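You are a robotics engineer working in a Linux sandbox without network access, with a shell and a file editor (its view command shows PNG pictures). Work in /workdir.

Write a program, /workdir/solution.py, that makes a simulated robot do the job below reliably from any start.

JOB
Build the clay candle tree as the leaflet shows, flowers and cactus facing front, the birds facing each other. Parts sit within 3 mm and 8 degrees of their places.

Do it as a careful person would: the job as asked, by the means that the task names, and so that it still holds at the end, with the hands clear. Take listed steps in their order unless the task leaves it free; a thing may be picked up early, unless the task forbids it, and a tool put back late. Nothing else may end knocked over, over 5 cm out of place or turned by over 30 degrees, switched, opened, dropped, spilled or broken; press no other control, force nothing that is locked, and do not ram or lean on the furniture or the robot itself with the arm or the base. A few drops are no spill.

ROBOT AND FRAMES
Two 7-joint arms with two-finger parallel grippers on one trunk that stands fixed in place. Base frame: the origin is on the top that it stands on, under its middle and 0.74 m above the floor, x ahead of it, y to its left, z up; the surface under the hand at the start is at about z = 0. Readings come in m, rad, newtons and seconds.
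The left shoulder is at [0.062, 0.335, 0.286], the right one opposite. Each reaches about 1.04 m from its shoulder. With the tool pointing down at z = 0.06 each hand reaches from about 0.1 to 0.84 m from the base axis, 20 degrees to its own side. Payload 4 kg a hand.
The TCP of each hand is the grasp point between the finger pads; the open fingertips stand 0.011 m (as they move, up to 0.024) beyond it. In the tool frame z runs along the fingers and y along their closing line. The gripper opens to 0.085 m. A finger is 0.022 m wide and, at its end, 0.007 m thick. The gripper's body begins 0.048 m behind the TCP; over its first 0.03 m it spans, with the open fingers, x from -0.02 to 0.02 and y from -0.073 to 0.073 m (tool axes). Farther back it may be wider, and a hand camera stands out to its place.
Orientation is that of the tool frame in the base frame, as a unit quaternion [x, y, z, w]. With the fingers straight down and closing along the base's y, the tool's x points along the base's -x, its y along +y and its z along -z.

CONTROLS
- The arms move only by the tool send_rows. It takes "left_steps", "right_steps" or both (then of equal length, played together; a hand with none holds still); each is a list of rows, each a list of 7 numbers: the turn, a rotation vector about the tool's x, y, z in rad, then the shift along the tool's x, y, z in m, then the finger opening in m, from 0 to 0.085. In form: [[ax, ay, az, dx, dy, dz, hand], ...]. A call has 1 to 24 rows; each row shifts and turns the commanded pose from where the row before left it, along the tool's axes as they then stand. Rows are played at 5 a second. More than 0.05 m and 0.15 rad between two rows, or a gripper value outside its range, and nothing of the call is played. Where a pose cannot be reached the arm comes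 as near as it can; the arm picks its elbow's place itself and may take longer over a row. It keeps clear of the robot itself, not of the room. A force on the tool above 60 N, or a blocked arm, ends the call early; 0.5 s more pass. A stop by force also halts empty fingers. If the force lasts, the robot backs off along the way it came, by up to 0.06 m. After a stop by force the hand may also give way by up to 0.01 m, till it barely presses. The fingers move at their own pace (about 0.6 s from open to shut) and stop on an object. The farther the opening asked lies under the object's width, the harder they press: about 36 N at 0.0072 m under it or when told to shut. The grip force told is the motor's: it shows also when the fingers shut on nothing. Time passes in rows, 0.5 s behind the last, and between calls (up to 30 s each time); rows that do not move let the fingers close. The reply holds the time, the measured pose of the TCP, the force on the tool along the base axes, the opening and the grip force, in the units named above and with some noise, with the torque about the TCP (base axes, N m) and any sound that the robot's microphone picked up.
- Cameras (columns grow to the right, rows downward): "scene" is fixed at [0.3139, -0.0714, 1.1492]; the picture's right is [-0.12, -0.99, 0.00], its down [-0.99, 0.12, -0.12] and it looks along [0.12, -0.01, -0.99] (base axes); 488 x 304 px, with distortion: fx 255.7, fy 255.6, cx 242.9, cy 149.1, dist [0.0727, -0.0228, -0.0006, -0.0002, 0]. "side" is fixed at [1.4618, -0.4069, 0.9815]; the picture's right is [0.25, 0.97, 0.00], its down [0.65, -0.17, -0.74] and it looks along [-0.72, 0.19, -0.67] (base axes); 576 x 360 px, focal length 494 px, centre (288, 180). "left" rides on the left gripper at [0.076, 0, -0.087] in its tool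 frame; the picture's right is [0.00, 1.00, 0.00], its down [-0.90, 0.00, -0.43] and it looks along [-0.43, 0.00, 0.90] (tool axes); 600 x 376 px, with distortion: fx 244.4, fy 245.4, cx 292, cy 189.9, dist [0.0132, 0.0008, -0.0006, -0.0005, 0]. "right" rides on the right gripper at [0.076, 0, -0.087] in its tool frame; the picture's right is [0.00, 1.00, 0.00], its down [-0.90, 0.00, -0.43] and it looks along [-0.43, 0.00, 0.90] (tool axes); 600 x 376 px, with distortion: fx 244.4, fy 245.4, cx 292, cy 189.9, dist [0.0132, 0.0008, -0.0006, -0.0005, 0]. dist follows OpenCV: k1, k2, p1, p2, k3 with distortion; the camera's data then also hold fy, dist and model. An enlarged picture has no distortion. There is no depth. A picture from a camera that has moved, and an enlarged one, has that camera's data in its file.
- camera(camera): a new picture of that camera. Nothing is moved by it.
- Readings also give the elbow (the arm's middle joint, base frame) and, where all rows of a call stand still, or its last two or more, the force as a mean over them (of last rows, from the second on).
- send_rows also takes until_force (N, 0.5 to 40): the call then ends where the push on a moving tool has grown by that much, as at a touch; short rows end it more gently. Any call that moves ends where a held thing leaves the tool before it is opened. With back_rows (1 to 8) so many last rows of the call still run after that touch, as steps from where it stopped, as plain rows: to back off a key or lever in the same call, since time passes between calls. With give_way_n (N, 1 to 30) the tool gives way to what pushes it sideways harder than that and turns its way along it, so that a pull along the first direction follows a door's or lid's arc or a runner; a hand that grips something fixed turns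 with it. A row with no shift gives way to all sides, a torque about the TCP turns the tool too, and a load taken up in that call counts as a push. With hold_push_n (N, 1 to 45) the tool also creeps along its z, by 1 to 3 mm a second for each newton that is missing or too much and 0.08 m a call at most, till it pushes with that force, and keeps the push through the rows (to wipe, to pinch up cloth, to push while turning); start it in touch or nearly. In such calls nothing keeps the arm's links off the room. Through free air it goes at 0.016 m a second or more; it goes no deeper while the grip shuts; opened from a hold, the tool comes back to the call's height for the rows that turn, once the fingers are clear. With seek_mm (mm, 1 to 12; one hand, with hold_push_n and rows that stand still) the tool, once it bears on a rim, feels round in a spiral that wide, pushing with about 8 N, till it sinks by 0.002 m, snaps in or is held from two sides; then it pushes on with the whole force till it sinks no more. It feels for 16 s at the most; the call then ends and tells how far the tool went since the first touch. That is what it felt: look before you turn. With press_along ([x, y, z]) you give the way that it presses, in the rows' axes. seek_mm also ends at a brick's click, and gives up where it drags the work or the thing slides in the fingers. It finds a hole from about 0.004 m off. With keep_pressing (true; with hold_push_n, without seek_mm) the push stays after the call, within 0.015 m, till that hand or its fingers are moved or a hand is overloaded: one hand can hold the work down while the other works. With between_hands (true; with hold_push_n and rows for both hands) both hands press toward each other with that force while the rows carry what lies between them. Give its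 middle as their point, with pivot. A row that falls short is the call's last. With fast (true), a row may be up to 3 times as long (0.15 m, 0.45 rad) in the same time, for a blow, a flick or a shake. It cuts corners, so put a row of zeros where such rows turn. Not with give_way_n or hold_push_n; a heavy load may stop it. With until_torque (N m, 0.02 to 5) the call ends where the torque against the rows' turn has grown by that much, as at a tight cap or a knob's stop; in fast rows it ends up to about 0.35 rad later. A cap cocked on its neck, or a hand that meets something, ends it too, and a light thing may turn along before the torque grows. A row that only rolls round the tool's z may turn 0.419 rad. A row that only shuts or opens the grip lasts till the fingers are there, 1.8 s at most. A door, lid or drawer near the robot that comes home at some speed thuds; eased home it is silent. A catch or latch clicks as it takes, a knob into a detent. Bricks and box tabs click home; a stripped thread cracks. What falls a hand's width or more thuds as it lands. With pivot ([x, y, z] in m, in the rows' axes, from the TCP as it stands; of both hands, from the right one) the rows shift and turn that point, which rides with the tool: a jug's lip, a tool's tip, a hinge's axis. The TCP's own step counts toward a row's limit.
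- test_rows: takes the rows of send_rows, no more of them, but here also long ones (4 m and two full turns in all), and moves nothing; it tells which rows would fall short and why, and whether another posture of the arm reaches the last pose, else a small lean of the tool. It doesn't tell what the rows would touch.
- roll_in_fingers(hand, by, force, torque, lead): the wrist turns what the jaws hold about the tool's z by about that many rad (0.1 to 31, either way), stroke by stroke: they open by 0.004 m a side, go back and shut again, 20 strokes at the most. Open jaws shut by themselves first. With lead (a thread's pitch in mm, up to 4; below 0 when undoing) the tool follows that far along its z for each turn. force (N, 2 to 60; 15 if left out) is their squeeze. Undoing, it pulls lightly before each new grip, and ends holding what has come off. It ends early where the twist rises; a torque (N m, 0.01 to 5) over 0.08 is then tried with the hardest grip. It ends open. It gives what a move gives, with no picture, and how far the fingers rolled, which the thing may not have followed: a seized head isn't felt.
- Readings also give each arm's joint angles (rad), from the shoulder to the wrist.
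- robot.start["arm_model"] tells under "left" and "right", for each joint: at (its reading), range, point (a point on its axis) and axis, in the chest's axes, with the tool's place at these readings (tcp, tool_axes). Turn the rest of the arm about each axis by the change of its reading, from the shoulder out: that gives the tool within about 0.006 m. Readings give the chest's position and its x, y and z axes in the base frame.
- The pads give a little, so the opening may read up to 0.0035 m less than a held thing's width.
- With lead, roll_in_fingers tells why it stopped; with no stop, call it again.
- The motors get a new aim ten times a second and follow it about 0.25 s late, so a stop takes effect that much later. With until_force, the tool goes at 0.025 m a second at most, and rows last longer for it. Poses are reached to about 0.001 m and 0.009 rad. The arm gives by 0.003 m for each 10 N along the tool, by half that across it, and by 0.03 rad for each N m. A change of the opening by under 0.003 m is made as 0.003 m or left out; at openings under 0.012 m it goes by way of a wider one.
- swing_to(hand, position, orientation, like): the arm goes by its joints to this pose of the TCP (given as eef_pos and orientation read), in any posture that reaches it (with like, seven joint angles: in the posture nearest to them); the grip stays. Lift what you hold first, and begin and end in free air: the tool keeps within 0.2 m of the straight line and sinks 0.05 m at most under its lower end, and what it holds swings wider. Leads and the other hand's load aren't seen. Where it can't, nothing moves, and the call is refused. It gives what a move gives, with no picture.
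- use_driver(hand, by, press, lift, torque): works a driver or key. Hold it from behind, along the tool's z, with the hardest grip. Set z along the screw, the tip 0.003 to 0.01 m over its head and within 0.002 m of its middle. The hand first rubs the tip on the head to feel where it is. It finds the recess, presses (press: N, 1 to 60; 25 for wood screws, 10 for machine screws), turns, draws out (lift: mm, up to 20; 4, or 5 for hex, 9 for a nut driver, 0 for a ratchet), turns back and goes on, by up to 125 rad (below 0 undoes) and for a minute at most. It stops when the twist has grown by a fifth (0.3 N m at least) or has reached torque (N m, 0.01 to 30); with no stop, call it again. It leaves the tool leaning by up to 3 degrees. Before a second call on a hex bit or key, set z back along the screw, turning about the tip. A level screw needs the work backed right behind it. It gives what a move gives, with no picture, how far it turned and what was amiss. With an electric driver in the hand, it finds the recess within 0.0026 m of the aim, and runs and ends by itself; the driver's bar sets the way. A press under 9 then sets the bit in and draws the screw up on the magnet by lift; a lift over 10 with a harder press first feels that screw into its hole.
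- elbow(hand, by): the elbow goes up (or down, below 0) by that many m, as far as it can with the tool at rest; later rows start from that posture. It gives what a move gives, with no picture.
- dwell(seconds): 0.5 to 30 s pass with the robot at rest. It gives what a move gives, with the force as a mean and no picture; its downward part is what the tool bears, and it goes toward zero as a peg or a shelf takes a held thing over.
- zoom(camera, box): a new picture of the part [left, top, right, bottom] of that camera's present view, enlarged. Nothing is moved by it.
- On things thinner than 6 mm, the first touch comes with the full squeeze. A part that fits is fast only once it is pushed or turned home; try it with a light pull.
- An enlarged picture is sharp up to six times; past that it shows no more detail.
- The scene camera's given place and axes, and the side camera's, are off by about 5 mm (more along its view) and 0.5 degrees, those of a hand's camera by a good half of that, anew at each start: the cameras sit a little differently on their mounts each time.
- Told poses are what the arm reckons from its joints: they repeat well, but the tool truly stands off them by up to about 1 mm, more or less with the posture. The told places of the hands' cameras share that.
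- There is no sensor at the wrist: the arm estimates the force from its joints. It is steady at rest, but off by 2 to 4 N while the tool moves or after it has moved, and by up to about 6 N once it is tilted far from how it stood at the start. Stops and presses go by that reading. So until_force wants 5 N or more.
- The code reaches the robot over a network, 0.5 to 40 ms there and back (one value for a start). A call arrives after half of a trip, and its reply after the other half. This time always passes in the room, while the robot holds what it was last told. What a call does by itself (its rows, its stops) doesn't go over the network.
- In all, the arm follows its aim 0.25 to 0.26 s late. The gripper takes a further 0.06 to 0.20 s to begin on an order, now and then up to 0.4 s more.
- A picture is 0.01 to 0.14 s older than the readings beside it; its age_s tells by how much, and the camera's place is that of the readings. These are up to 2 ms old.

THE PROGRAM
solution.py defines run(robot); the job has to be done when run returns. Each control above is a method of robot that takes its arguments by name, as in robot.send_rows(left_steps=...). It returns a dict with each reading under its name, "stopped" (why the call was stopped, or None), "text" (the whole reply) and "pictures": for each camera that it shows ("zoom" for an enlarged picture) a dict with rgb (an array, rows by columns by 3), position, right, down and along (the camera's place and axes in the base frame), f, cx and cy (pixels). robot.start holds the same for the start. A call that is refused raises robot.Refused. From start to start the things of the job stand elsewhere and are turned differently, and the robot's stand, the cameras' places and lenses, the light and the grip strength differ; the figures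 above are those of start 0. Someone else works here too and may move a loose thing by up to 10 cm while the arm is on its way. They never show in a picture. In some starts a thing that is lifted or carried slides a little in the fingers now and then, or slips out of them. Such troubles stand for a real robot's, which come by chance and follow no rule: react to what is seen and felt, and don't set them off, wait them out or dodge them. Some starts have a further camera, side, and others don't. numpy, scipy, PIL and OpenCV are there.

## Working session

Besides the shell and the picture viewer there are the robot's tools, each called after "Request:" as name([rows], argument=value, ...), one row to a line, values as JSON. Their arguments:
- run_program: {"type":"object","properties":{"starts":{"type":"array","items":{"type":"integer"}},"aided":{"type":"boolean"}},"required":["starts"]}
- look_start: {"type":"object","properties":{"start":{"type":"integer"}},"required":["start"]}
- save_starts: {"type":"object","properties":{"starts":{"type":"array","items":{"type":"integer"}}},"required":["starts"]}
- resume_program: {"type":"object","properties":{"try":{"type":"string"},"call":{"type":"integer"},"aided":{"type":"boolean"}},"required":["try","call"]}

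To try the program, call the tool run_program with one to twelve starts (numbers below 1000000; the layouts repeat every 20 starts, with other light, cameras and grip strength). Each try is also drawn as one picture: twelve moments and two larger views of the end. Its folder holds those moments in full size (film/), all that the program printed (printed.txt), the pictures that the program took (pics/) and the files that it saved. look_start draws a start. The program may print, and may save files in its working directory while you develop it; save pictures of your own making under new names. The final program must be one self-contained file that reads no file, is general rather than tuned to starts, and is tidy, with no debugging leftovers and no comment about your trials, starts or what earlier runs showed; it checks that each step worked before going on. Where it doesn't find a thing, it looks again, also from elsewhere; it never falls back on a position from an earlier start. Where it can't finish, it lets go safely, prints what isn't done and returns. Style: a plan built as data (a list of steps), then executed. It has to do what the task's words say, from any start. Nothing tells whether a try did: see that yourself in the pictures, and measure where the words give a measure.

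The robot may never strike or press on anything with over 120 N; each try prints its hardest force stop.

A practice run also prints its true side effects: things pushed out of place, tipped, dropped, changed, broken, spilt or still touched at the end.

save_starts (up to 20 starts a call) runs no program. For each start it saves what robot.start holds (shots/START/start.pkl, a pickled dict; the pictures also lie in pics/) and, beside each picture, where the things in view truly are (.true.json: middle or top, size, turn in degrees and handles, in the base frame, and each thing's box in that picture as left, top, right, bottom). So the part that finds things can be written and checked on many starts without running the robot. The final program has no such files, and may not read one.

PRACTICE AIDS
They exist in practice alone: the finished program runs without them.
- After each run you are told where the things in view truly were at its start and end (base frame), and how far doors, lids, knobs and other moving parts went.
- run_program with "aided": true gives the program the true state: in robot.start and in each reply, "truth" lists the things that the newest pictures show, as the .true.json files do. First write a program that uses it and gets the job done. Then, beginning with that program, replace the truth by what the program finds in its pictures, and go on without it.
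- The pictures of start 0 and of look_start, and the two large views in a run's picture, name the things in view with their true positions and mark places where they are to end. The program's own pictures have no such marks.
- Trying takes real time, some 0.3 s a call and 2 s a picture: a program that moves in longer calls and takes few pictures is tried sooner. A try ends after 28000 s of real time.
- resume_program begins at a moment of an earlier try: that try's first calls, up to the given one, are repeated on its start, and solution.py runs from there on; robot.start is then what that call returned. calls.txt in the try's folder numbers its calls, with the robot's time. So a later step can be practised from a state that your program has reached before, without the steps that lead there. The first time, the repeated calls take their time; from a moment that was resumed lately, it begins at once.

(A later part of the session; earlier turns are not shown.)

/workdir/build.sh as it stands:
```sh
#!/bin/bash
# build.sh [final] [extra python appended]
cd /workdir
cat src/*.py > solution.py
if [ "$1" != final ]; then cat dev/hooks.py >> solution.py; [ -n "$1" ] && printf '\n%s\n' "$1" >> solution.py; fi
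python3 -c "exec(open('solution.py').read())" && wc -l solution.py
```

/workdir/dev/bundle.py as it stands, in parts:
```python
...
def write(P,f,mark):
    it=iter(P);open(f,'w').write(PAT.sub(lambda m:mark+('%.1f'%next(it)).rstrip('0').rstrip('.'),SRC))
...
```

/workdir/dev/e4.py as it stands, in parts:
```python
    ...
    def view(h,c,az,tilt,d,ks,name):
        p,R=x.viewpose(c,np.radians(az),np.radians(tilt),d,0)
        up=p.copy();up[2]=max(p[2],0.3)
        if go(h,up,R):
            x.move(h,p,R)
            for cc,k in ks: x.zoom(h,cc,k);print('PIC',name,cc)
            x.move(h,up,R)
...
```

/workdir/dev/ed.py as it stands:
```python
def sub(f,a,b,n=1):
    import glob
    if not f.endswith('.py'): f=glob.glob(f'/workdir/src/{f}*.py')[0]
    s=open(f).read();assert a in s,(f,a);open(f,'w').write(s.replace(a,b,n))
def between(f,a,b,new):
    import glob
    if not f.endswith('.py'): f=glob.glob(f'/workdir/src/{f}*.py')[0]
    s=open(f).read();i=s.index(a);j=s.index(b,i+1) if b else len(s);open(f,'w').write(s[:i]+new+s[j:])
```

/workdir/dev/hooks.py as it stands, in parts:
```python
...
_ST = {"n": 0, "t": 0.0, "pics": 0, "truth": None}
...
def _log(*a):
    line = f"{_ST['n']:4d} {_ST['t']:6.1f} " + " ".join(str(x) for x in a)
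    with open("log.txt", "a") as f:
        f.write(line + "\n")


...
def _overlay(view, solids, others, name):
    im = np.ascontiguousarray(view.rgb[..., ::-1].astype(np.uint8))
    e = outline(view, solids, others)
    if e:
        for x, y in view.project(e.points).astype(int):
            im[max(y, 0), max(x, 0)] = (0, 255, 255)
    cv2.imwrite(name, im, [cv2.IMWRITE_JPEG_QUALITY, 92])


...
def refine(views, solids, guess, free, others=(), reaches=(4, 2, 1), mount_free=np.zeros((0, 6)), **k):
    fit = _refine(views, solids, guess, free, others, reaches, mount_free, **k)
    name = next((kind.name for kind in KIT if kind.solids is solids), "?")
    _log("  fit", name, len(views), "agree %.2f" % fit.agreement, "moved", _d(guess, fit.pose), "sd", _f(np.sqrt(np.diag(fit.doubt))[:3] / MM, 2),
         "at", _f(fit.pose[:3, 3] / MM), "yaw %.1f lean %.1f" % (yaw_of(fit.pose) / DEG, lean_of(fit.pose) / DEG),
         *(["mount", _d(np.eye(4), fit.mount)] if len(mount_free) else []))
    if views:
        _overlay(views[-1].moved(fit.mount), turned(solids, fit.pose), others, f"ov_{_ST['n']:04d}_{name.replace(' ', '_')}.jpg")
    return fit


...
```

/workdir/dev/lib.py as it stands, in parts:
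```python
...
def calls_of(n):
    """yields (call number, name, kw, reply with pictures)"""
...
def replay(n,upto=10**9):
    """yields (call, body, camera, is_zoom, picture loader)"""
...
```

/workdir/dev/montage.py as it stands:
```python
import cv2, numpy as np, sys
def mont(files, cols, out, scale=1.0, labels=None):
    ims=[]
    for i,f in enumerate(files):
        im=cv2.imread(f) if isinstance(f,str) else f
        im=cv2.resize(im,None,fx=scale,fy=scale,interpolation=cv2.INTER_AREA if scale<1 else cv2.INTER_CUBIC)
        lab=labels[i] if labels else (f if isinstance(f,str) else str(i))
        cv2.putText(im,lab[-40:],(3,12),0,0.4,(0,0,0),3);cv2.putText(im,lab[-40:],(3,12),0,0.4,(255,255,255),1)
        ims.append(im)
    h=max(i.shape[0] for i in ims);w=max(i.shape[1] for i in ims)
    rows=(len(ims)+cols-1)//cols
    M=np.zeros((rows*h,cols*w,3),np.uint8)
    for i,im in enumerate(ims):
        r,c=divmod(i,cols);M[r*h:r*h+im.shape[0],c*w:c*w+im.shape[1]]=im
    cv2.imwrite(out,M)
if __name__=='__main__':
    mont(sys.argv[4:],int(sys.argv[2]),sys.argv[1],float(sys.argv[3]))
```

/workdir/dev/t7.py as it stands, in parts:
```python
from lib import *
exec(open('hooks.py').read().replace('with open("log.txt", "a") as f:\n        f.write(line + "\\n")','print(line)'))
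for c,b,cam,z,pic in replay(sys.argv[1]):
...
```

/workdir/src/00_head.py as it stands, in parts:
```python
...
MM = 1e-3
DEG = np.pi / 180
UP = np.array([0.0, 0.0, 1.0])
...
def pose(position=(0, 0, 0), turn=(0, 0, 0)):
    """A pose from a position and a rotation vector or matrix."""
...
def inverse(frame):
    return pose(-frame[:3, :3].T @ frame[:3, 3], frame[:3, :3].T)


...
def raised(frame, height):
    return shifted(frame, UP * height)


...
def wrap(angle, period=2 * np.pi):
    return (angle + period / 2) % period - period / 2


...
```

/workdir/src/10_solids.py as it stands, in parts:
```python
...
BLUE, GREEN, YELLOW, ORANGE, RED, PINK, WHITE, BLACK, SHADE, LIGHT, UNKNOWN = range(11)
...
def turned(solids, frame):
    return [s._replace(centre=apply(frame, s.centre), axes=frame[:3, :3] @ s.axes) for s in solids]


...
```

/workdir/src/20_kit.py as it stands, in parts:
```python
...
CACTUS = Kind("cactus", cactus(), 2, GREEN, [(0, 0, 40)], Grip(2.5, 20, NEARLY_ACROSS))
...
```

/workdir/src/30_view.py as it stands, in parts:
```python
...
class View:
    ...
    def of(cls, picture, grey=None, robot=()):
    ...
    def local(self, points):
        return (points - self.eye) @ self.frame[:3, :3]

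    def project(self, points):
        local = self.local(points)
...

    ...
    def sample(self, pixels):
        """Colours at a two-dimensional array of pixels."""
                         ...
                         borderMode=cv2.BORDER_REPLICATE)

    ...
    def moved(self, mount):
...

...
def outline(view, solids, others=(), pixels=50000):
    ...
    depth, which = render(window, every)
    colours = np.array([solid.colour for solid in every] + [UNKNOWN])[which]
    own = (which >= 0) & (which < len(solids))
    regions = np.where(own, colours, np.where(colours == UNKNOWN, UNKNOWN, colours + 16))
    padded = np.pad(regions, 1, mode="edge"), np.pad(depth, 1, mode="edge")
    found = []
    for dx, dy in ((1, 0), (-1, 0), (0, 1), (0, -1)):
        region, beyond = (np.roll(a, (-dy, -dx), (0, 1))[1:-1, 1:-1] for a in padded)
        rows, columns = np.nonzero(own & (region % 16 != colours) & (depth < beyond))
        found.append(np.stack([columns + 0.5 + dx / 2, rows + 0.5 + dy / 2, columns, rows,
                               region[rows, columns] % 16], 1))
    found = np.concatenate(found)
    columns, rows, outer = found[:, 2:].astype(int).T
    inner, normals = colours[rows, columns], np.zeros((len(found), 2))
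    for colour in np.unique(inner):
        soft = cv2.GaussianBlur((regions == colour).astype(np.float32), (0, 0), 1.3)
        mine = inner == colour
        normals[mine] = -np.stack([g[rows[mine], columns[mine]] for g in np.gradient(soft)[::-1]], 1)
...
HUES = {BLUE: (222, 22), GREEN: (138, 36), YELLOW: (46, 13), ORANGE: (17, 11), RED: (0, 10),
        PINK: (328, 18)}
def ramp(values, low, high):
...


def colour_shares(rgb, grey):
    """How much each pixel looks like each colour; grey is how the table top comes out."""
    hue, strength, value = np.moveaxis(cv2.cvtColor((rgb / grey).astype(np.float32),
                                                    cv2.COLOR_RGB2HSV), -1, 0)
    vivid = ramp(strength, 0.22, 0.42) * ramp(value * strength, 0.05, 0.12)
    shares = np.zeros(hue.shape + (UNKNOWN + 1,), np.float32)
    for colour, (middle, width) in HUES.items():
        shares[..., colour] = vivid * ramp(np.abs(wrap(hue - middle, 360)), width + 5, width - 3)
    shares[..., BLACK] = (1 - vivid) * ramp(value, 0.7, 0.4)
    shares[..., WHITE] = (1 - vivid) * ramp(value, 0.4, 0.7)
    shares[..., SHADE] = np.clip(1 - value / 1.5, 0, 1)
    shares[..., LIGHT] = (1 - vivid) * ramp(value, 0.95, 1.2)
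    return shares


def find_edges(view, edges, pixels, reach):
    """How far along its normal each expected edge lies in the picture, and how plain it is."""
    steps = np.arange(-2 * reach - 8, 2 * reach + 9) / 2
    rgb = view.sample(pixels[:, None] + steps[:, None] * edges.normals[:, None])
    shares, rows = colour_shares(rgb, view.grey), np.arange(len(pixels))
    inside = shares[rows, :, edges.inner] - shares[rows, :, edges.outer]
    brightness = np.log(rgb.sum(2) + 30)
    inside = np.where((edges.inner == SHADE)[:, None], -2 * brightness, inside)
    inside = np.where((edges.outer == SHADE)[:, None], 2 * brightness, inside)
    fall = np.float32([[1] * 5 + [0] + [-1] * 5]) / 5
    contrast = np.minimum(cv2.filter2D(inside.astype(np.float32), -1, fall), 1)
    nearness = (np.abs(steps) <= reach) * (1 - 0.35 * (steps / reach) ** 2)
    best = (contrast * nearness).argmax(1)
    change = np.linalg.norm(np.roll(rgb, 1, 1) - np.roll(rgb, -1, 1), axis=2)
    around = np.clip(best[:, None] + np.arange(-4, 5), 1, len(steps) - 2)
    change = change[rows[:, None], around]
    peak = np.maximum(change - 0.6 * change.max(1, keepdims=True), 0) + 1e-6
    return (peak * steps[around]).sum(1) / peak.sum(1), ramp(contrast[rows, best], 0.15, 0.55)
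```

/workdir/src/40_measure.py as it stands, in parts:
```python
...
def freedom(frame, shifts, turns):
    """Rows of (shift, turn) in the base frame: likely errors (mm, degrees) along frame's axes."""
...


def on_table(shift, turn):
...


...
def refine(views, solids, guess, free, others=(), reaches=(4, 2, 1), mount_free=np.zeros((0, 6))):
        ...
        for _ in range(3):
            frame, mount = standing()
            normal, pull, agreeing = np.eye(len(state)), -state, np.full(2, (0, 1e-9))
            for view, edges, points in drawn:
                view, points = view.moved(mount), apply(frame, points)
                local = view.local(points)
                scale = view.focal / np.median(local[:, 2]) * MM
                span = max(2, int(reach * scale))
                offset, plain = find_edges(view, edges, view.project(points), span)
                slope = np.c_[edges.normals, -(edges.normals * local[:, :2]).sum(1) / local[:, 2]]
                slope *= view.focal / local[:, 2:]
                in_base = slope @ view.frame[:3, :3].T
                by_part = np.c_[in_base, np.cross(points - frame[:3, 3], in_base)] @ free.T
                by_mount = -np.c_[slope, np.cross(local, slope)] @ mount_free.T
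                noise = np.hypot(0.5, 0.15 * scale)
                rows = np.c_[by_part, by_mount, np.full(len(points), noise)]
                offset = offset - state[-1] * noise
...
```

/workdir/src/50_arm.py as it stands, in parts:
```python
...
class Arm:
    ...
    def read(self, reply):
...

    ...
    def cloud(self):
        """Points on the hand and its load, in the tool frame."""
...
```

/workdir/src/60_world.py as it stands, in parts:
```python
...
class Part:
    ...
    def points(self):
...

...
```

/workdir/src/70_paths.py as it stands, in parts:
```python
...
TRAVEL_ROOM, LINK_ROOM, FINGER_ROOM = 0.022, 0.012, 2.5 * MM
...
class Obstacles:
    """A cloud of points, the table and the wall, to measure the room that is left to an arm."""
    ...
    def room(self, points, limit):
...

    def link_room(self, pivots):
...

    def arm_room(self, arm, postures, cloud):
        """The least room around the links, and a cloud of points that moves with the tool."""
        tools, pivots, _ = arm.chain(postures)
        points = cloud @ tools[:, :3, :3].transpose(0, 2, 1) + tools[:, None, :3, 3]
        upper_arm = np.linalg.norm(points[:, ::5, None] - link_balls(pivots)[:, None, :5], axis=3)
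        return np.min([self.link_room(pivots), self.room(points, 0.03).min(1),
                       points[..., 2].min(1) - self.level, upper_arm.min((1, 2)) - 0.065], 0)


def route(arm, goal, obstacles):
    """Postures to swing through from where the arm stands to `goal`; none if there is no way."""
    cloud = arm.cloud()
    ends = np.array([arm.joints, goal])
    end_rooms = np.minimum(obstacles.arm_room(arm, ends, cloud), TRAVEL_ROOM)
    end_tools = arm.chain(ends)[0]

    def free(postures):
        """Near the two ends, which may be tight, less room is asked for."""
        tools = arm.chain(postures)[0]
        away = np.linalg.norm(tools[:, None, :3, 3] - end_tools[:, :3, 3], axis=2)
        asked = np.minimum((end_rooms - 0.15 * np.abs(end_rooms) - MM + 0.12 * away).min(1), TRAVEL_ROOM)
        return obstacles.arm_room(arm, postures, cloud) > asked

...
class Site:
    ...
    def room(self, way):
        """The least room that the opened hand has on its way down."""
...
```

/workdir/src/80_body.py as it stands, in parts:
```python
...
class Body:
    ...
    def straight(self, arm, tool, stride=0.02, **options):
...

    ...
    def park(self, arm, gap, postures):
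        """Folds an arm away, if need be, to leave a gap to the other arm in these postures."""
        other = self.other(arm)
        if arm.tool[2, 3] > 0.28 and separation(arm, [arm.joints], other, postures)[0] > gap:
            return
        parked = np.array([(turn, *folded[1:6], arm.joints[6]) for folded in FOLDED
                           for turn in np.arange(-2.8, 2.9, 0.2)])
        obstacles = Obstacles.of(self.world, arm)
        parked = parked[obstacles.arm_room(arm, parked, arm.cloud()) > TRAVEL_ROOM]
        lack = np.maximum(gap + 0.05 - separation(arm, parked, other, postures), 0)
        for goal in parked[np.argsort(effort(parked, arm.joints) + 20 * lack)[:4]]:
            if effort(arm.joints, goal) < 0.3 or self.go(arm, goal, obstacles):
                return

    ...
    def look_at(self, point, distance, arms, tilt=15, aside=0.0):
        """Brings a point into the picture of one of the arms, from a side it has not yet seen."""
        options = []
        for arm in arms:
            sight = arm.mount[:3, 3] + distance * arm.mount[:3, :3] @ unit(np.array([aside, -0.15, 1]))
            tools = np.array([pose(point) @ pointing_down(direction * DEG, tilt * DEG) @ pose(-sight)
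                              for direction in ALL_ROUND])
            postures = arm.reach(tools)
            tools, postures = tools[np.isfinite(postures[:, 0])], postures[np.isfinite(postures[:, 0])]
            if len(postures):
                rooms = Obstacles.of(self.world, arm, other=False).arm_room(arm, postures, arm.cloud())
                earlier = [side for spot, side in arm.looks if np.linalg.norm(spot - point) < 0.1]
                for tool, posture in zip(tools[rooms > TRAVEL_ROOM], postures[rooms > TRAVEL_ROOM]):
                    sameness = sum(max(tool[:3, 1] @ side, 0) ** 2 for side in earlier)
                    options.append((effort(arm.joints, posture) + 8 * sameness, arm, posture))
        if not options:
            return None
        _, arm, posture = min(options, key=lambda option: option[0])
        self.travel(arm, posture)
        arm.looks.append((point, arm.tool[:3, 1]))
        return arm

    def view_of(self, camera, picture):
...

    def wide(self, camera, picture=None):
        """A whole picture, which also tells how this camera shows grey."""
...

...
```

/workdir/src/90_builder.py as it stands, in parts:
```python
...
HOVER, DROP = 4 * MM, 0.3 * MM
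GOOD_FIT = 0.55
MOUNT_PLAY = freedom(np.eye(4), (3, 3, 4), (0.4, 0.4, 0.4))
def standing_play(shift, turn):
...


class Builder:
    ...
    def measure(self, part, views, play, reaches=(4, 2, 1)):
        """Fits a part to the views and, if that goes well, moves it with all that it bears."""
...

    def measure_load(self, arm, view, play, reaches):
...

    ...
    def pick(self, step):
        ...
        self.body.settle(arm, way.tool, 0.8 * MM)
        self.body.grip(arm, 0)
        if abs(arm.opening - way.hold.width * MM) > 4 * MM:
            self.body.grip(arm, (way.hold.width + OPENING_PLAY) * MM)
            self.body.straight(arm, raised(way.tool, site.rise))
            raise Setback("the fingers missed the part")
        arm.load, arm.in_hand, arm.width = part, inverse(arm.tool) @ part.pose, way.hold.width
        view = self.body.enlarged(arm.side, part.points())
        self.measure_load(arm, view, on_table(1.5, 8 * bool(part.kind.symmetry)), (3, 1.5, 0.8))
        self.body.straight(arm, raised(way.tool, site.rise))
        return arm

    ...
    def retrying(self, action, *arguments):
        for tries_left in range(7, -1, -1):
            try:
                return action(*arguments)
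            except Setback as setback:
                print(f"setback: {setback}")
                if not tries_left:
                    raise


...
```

View /workdir/dev/m1.png

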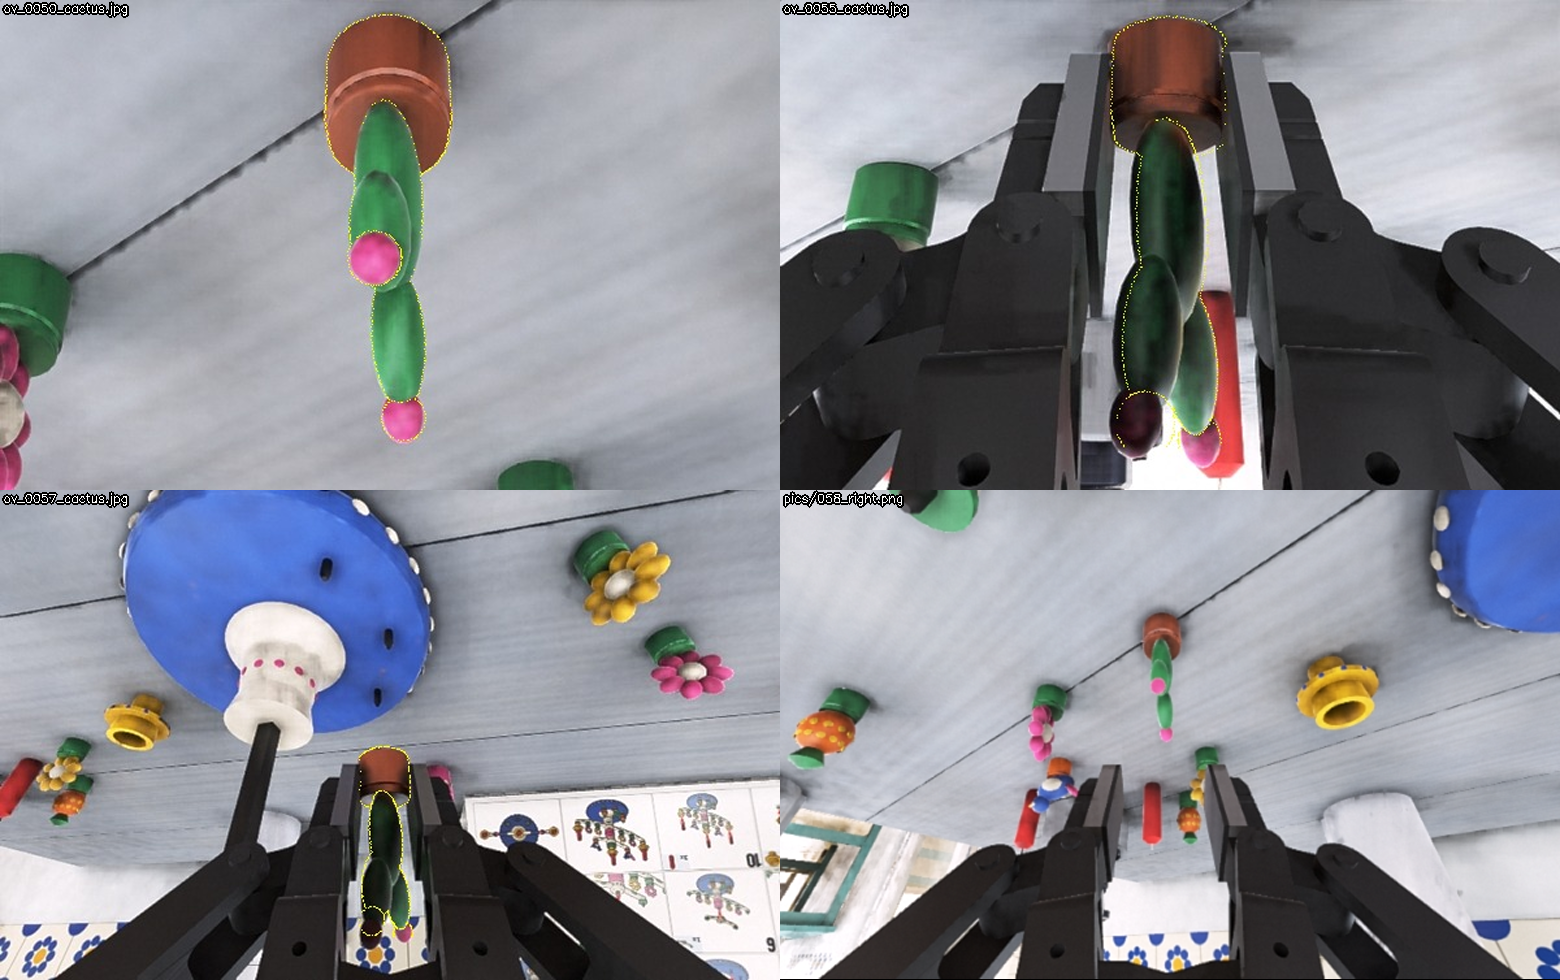

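```bash
cd /workdir/dev && python3 - <<'E'
from lib import *
ims=[]
fs=[rep['file'] for c,n,k,rep in calls_of(9) if c in(55,57)]
fs+=[glob.glob(f'/workdir/runs/005*/pics/{n:03d}_zoom.png')[0] for n in(49,74,98,121)]
for f in fs:
    im=cv2.imread(f)
    if '057' in f or f==fs[1]: im=cv2.resize(im[180:376,150:460],(600,376),interpolation=cv2.INTER_CUBIC)
    ims.append((255*(im/255.)**0.5).astype(np.uint8))
mont(ims,2,'m1.png',1.3)
im=cv2.imread(fs[0])[...,::-1]
print(fs[0]);print([tuple(int(v) for v in p) for p in im[150,262:330:3]]);print([tuple(int(v) for v in p) for p in im[45,246:350:4]]);print([tuple(int(v) for v in p) for p in im[325,248:305:3]])
E
```

```text
/workdir/runs/009_start9/pics/065_zoom.png
[(205, 208, 215), (199, 201, 209), (193, 193, 199), (11, 16, 13), (12, 24, 15), (21, 38, 26), (33, 56, 40), (38, 61, 44), (45, 67, 50), (52, 79, 59), (48, 72, 55), (37, 57, 43), (26, 47, 33), (21, 44, 27), (17, 43, 26), (16, 37, 23), (10, 22, 14), (8, 14, 10), (8, 12, 9), (18, 19, 17), (33, 33, 34), (223, 224, 232), (217, 217, 226)]
[(77, 77, 82), (46, 46, 49), (42, 32, 31), (63, 40, 34), (86, 49, 39), (92, 51, 39), (78, 44, 33), (99, 55, 42), (97, 54, 43), (92, 53, 45), (93, 54, 46), (102, 60, 49), (125, 68, 55), (133, 70, 54), (138, 71, 54), (135, 69, 53), (129, 68, 51), (124, 65, 49), (117, 62, 47), (105, 56, 43), (94, 51, 40), (86, 52, 42), (63, 43, 39), (92, 80, 80), (48, 47, 49), (55, 55, 59)]
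[(162, 161, 169), (168, 167, 174), (21, 14, 20), (19, 9, 12), (21, 9, 10), (23, 9, 11), (32, 12, 16), (40, 17, 21), (49, 26, 31), (62, 37, 43), (59, 33, 39), (45, 22, 28), (39, 17, 23), (39, 19, 25), (52, 36, 41), (113, 101, 101), (255, 255, 255), (255, 255, 255), (255, 255, 255)]
```

View /workdir/dev/m1.png

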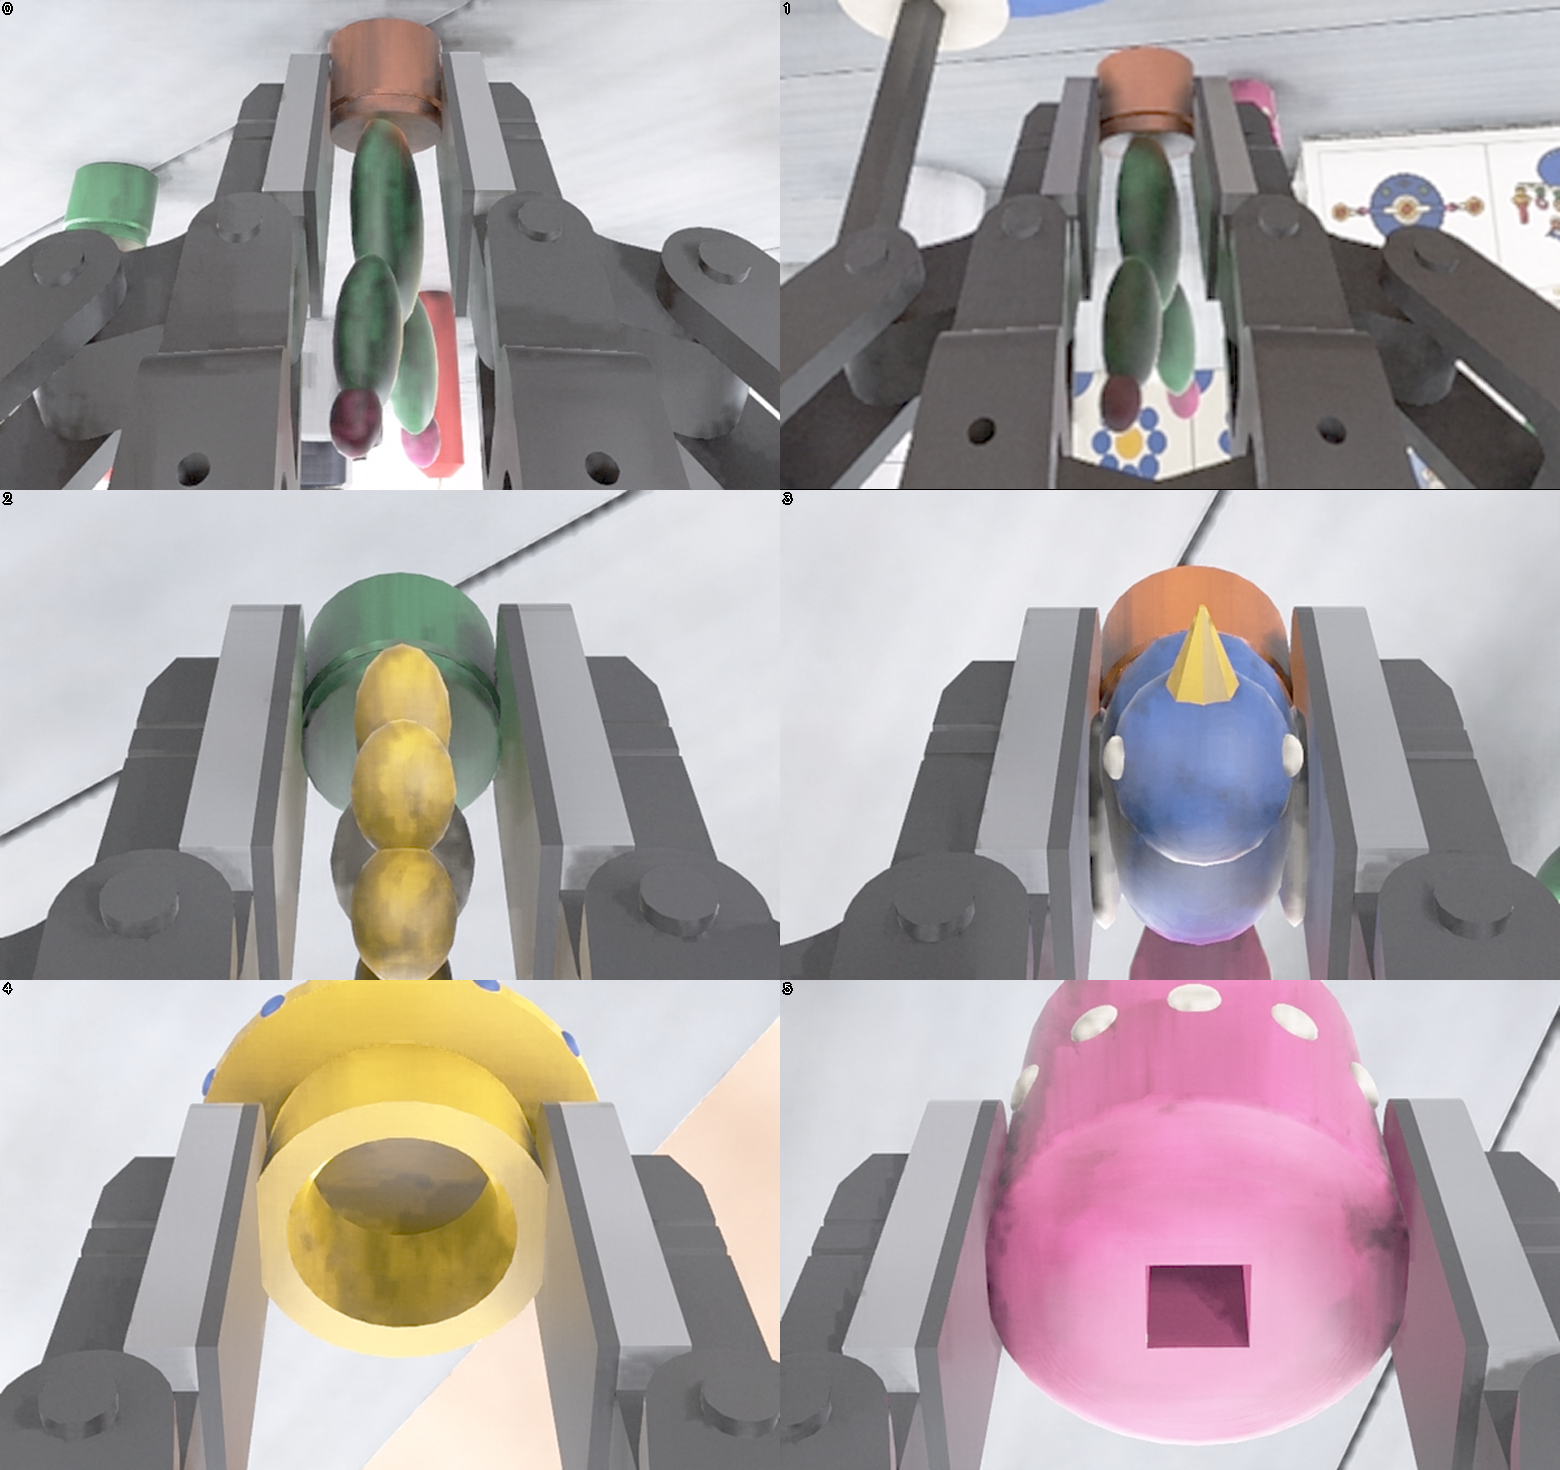

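```bash
cd /workdir/dev && export OMP_NUM_THREADS=1 OPENBLAS_NUM_THREADS=1 && python3 - <<'E'
from ed import *
sub('30','''        rows, columns = np.nonzero(own & (region % 16 != colours) & (depth < beyond))
''','''        mirrored = (region == UNKNOWN) & (beyond < depth + 0.04)  # the pads reflect what they hold
        rows, columns = np.nonzero(own & (region % 16 != colours) & (depth < beyond) & ~mirrored)
''')
sub('30','''def colour_shares(rgb, grey):
    """How much each pixel looks like each colour; grey is how the table top comes out."""''','''def colour_shares(rgb, grey, shadows=False):
    """How much each pixel looks like each colour; grey is how the table top comes out.

    With `shadows`, the hues count in dark places too, and what is all but black may be any colour.
    """''')
sub('30','''    for colour, (middle, width) in HUES.items():
        shares[..., colour] = vivid * ramp(np.abs(wrap(hue - middle, 360)), width + 5, width - 3)
''','''    tinted = ramp(strength, 0.15, 0.35) * ramp(value * strength, 0.02, 0.05) if shadows else vivid
    for colour, (middle, width) in HUES.items():
        shares[..., colour] = tinted * ramp(np.abs(wrap(hue - middle, 360)), width + 5, width - 3)
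    if shadows:
        shares[..., :WHITE] = np.maximum(shares[..., :WHITE], 0.7 * ramp(value, 0.25, 0.12)[..., None])
''')
between('30','def find_edges',None,'''def find_edges(view, edges, pixels, reach, band):
    """How far along its normal each expected edge lies in the picture, and how plain it is.

    An edge is a sharp change with the right colours in bands on its two sides (all in pixels).
    """
    steps = np.arange(-2 * (reach + band) - 2, 2 * (reach + band) + 3) / 2
    rgb = view.sample(pixels[:, None] + steps[:, None] * edges.normals[:, None])
    rows = np.arange(len(pixels))
    beside_black = (edges.inner == BLACK) | (edges.outer == BLACK)
    shares = np.where(beside_black[:, None, None], colour_shares(rgb, view.grey),
                      colour_shares(rgb, view.grey, shadows=True))
    inside = shares[rows, :, edges.inner] - shares[rows, :, edges.outer]
    brightness = np.log(rgb.sum(2) + 30)
    inside = np.where((edges.inner == SHADE)[:, None], -2 * brightness, inside)
    inside = np.where((edges.outer == SHADE)[:, None], 2 * brightness, inside)
    fall = np.float32([[1] * 2 * band + [0] + [-1] * 2 * band]) / (2 * band)
    contrast = np.clip(cv2.filter2D(inside.astype(np.float32), -1, fall), 0, 1)
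    tone = np.sqrt(rgb / view.grey)
    sharpness = np.linalg.norm(np.roll(tone, 2, 1) - np.roll(tone, -2, 1), axis=2)
    nearness = (np.abs(steps) <= reach) * (1 - 0.35 * (steps / reach) ** 2)
    best = (contrast * sharpness / (sharpness + 0.3) * nearness).argmax(1)
    change = np.linalg.norm(np.roll(rgb, 1, 1) - np.roll(rgb, -1, 1), axis=2)
    around = np.clip(best[:, None] + np.arange(-4, 5), 1, len(steps) - 2)
    change = change[rows[:, None], around]
    peak = np.maximum(change - 0.6 * change.max(1, keepdims=True), 0) + 1e-6
    plain = ramp(contrast[rows, best], 0.1, 0.45) * ramp(sharpness[rows, best], 0.04, 0.14)
    return (peak * steps[around]).sum(1) / peak.sum(1), plain
''')
sub('40','view.project(points), span)','view.project(points), span, int(2.5 + 0.4 * scale))')
sub('hooks.py','''        for x, y in view.project(e.points).astype(int):
            im[max(y, 0), max(x, 0)] = (0, 255, 255)''','''        im[:] = (255 * (im / 255.0) ** 0.6).astype(np.uint8)
        px = view.project(e.points)
        sc = view.focal / np.median(view.local(e.points)[:, 2]) * MM
        off, plain = find_edges(view, e, px, max(2, int(sc)), int(2.5 + 0.4 * sc))
        for (x, y), o, p in zip(px.astype(int), off, plain):
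            im[max(y, 0), max(x, 0)] = (0, 255, 255) if p > 0.3 and abs(o) < np.hypot(1, 0.5 * sc) else (0, 0, 255) if p > 0.3 else (255, 0, 0)''')
sub('hooks.py','''        _overlay(views[-1].moved(fit.mount), turned(solids, fit.pose), others, f"ov_{_ST['n']:04d}_{name.replace(' ', '_')}.jpg")''','''        _overlay(views[-1].moved(fit.mount), turned(solids, fit.pose), others, _ST.get("dir", "") + f"ov_{_ST['n']:04d}_{name.replace(' ', '_')}.jpg")''')
E
cat >> lib.py <<'E'
def hooks():
    os.makedirs('/tmp/ov',exist_ok=True)
    for f in glob.glob('/tmp/ov/*'): os.remove(f)
    exec(open('/workdir/dev/hooks.py').read().replace('with open("log.txt", "a") as f:\n        f.write(line + "\\n")','print(line)'),globals())
    _ST['dir']='/tmp/ov/'
E
cat > t8.py <<'E'
import lib
from lib import *
hooks();from lib import refine,_ST,_d
me=pose(np.array([-1.4,2.2,5.5])*MM,np.array([.1,-.1,.3])*DEG)
for c,b,cam,z,pic in replay(9):
    _ST['n']=c;a=b.arms[1];a.mount_error=me
    if c<48: continue
    v=b.view_of(cam,pic()) if z else b.wide(cam,pic())
    if c==50:
        p=refine([v],CACTUS.solids,pose((.281,-.054,0),UP*14*DEG),standing_play(4,10)).pose
        refine([v],CACTUS.solids,p,freedom(p,(3,3,3),(5,5,5)))
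    if c==55:
        p=refine([v],CACTUS.solids,p,on_table(1.5,8),(),(3,1.5,.8)).pose
        ih=inverse(a.tool)@p;print(ih[:3,3]*1000)
    if c>=55:
        f=refine([v],CACTUS.solids,a.tool@ih,freedom(a.tool,(3,.7,3),(.5,5,2)),(),(6,3,1.5,1))
        print('   in tool',(inverse(a.tool)@f.pose)[:3,3].round(4)*1000)
E
python3 t8.py | grep -v furn; python3 t5.py | grep -v png; python3 montage.py m1.png 2 1.3 /tmp/ov/ov_0055* /tmp/ov/ov_0057*
```

```text
  50    0.0   fit cactus 1 agree 1.00 moved [0.1,0.2,-0.5][-0.1,0.,0.1] sd [0.29,0.07,0.32] at [281.,-53.8,-0.5] yaw 14.1 lean 0.1
  50    0.0   fit cactus 1 agree 0.99 moved [-0.3,-0.,-0.3][-0.1,0.,0.1] sd [0.33,0.08,0.39] at [280.8,-53.9,-0.8] yaw 14.3 lean 0.1
  55    0.0   fit cactus 1 agree 0.74 moved [0.9,0.2,0.][-0.,-0.,0.1] sd [0.18,0.05,0.] at [281.9,-53.4,-0.5] yaw 14.2 lean 0.1
[ 9.04882514  0.14397412 28.54764211]
  55    0.0   fit cactus 1 agree 0.75 moved [-0.8,0.4,-0.4][0.4,0.4,0.1] sd [0.27,0.11,0.11] at [281.,-53.2,-0.9] yaw 14.3 lean 0.5
   in tool [ 8.5 -0.1 29.3]
  57    0.0   fit cactus 1 agree 0.72 moved [0.5,0.9,-0.][0.2,-3.9,2.4] sd [0.51,0.39,0.22] at [443.3,-257.6,104.4] yaw 53.3 lean 4.2
   in tool [ 9.3 -0.9 28.4]
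  59    0.0   fit cactus 1 agree 0.74 moved [-0.1,0.9,-0.2][0.1,-3.9,2.5] sd [0.51,0.39,0.2] at [442.8,-257.6,103.9] yaw 53.4 lean 4.1
   in tool [ 8.9 -0.7 28.9]
  61    0.0   fit cactus 1 agree 0.75 moved [0.7,0.7,0.1][0.1,-4.2,2.6] sd [0.49,0.39,0.21] at [443.3,-257.2,104.2] yaw 53.5 lean 4.5
   in tool [ 9.4 -0.7 28.2]
  63    0.0   fit cactus 1 agree 0.76 moved [0.3,0.8,-0.1][-0.,-4.3,2.8] sd [0.53,0.41,0.22] at [443.,-257.4,104.] yaw 53.7 lean 4.6
   in tool [ 9.2 -0.7 28.6]
  65    0.0   fit cactus 1 agree 0.75 moved [0.3,0.8,-0.1][0.1,-4.2,2.5] sd [0.51,0.39,0.22] at [443.1,-257.4,104.] yaw 53.3 lean 4.5
   in tool [ 9.2 -0.7 28.5]
  67    0.0   fit cactus 1 agree 0.71 moved [0.1,1.,-0.1][0.2,-4.,2.7] sd [0.54,0.41,0.23] at [442.9,-257.4,104.] yaw 53.6 lean 4.3
   in tool [ 9.  -0.8 28.7]
  69    0.0   fit cactus 1 agree 0.77 moved [0.3,0.9,-0.][-0.1,-4.5,2.6] sd [0.51,0.4,0.22] at [443.1,-257.4,104.1] yaw 53.5 lean 4.7
   in tool [ 9.1 -0.8 28.5]
ref [ 0.3959 -0.2206  0.    ] 50.9609234804131 [[ 1.7  2.9  2.4 -3.4 -1.8 -5.5]
 [-2.3  3.3  5.2  2.4  0.2  3.3]]
[ 0.3964 -0.2205  0.0005] 0.7165629426615943 49.99999951908329 [2.2 4.  2.2] [-1.5 -3.1 -0.5]
[ 0.3963 -0.2202  0.0007] 0.8768115995304021 51.52743494834899 [0.9 4.2 2.8] [  0.    3.8 -11.7] 1.2885491847991943
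[ 0.3974 -0.2206 -0.    ] 0.7061558322045591 50.00000137901912 [3.9 2.4 3.1] [-4.9 -4.2 -5.1]
[ 0.3974 -0.2206 -0.    ] 0.8686294859361798 51.034801062021444 [4.2 2.2 3.1] [-5.4 -4.9 -5. ] 0.6582834720611572
```

View /workdir/dev/m1.png

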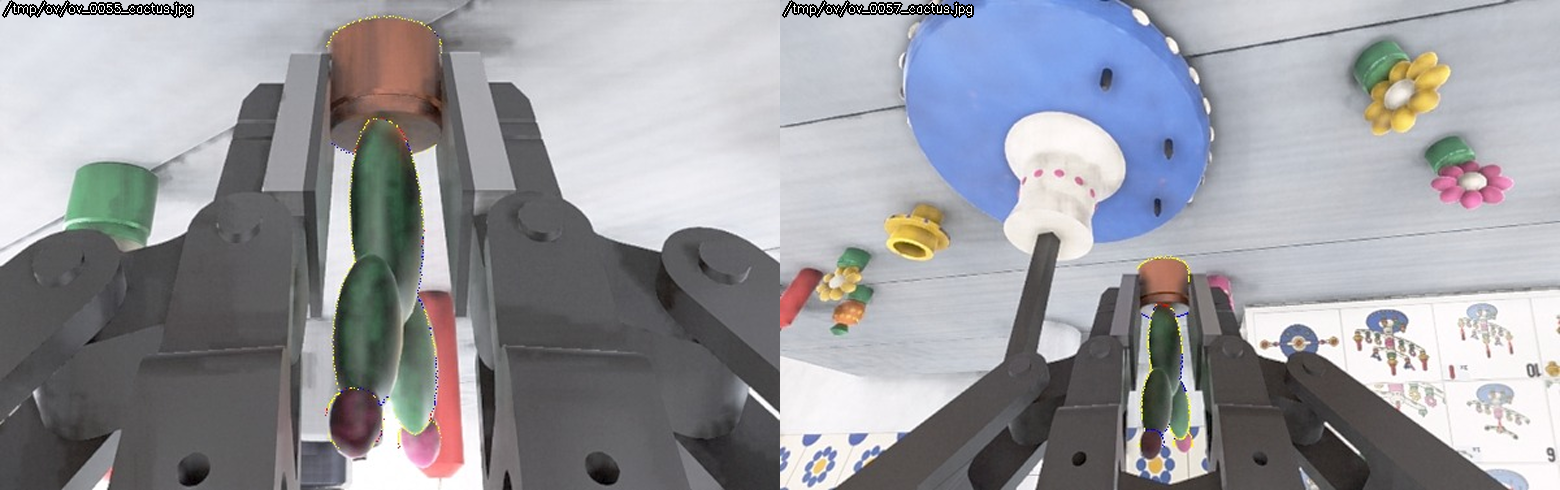

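```bash
cd /workdir/dev && python3 - <<'E'
from ed import *
sub('70','''    def arm_room(self, arm, postures, cloud):
        """The least room around the links, and a cloud of points that moves with the tool."""''','''    def rooms(self, arm, postures, cloud):
        """The room around the links, and around, beneath and behind a cloud that moves with the tool."""''')
sub('70','''        return np.min([self.link_room(pivots), self.room(points, 0.03).min(1),
                       points[..., 2].min(1) - self.level, upper_arm.min((1, 2)) - 0.065], 0)
''','''        return np.stack([self.link_room(pivots), self.room(points, 0.03).min(1),
                         points[..., 2].min(1) - self.level, upper_arm.min((1, 2)) - 0.065], 1)

    def allow(self, arm, postures):
        return (self.rooms(arm, postures, arm.cloud()) > TRAVEL_ROOM).all(1)
''')
sub('70','obstacles.arm_room(arm, ends, cloud)','obstacles.rooms(arm, ends, cloud)')
sub('70','''        asked = np.minimum((end_rooms - 0.15 * np.abs(end_rooms) - MM + 0.12 * away).min(1), TRAVEL_ROOM)
        return obstacles.arm_room(arm, postures, cloud) > asked''','''        asked = (end_rooms - 0.15 * np.abs(end_rooms) - MM + 0.12 * away[..., None]).min(1)
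        return (obstacles.rooms(arm, postures, cloud) > np.minimum(asked, TRAVEL_ROOM)).all(1)''')
sub('80','parked[obstacles.arm_room(arm, parked, arm.cloud()) > TRAVEL_ROOM]','parked[obstacles.allow(arm, parked)]')
sub('80','''rooms = Obstacles.of(self.world, arm, other=False).arm_room(arm, postures, arm.cloud())''','''free = Obstacles.of(self.world, arm, other=False).allow(arm, postures)''')
sub('80','zip(tools[rooms > TRAVEL_ROOM], postures[rooms > TRAVEL_ROOM])','zip(tools[free], postures[free])')
sub('90','''        self.measure_load(arm, view, on_table(1.5, 8 * bool(part.kind.symmetry)), (3, 1.5, 0.8))
        self.body.straight(arm, raised(way.tool, site.rise))
''','''        self.measure(part, [view], on_table(1.5, 8 * bool(part.kind.symmetry)), (3, 1.5, 0.8))
        arm.in_hand = inverse(arm.tool) @ part.pose
        self.body.straight(arm, raised(way.tool, site.rise))
''')
sub('90','range(7, -1, -1)','range(2, -1, -1)')
sub('90','GOOD_FIT = 0.55','GOOD_FIT = 0.45')
E
cd ..; ./build.sh
```

```text
1789 solution.py
```

Request:
run_program(starts=[9], aided=true)

```text
start 9: the program ran to its end; ended at 307 s after 234 calls; force stops 0; side effects: tree yellow1 is still touched; picture: runs/010_start9/film.png
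truly, at the start (base frame, m): clay tree foot middle [0.396, -0.221, 0.103], turned 51.0 degrees; long bough middle [0.455, -0.091, 0.028], turned 134.0 degrees; tall bead middle [0.312, -0.421, 0.021], turned -28.0 degrees; short bough middle [0.731, -0.4, 0.025], turned 137.0 degrees; short bead middle [0.546, -0.095, 0.011], turned -18.0 degrees; clay cactus middle [0.281, -0.054, 0.029], turned 14.0 degrees; clay pineapple middle [0.199, 0.147, 0.027], turned -5.0 degrees; clay pineapple middle [0.071, -0.111, 0.027], turned 135.0 degrees; yellow clay flower middle [0.53, -0.329, 0.025], turned -167.0 degrees; yellow clay flower middle [0.159, -0.109, 0.025], turned 130.0 degrees; pink clay flower middle [0.529, -0.42, 0.025], turned 149.0 degrees; pink clay flower middle [0.22, 0.013, 0.025], turned -176.0 degrees; clay bird middle [0.627, -0.408, 0.023], turned 161.0 degrees; clay bird middle [0.126, 0.018, 0.023], turned 120.0 degrees; candle cup middle [0.659, -0.259, 0.018], turned 177.0 degrees; candle cup middle [0.265, -0.158, 0.018], turned 22.0 degrees
truly, at the end (base frame, m): clay tree foot middle [0.396, -0.221, 0.103], turned 51.0 degrees; long bough middle [0.396, -0.221, 0.104], turned 51.0 degrees; tall bead middle [0.312, -0.421, 0.021], turned -28.0 degrees; short bough middle [0.731, -0.4, 0.025], turned 137.0 degrees; short bead middle [0.546, -0.095, 0.011], turned -18.0 degrees; clay cactus middle [0.443, -0.259, 0.052], turned 51.0 degrees; clay pineapple middle [0.457, -0.214, 0.05], turned -15.0 degrees; clay pineapple middle [0.403, -0.281, 0.05], turned 94.0 degrees; yellow clay flower middle [0.431, -0.178, 0.122], turned -129.0 degrees; yellow clay flower middle [0.362, -0.265, 0.139], turned 51.0 degrees; pink clay flower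 middle [0.529, -0.42, 0.025], turned 149.0 degrees; pink clay flower middle [0.22, 0.013, 0.025], turned -176.0 degrees; clay bird middle [0.627, -0.408, 0.023], turned 161.0 degrees; clay bird middle [0.126, 0.018, 0.023], turned 120.0 degrees; candle cup middle [0.659, -0.259, 0.018], turned 177.0 degrees; candle cup middle [0.265, -0.158, 0.018], turned 22.0 degrees
```

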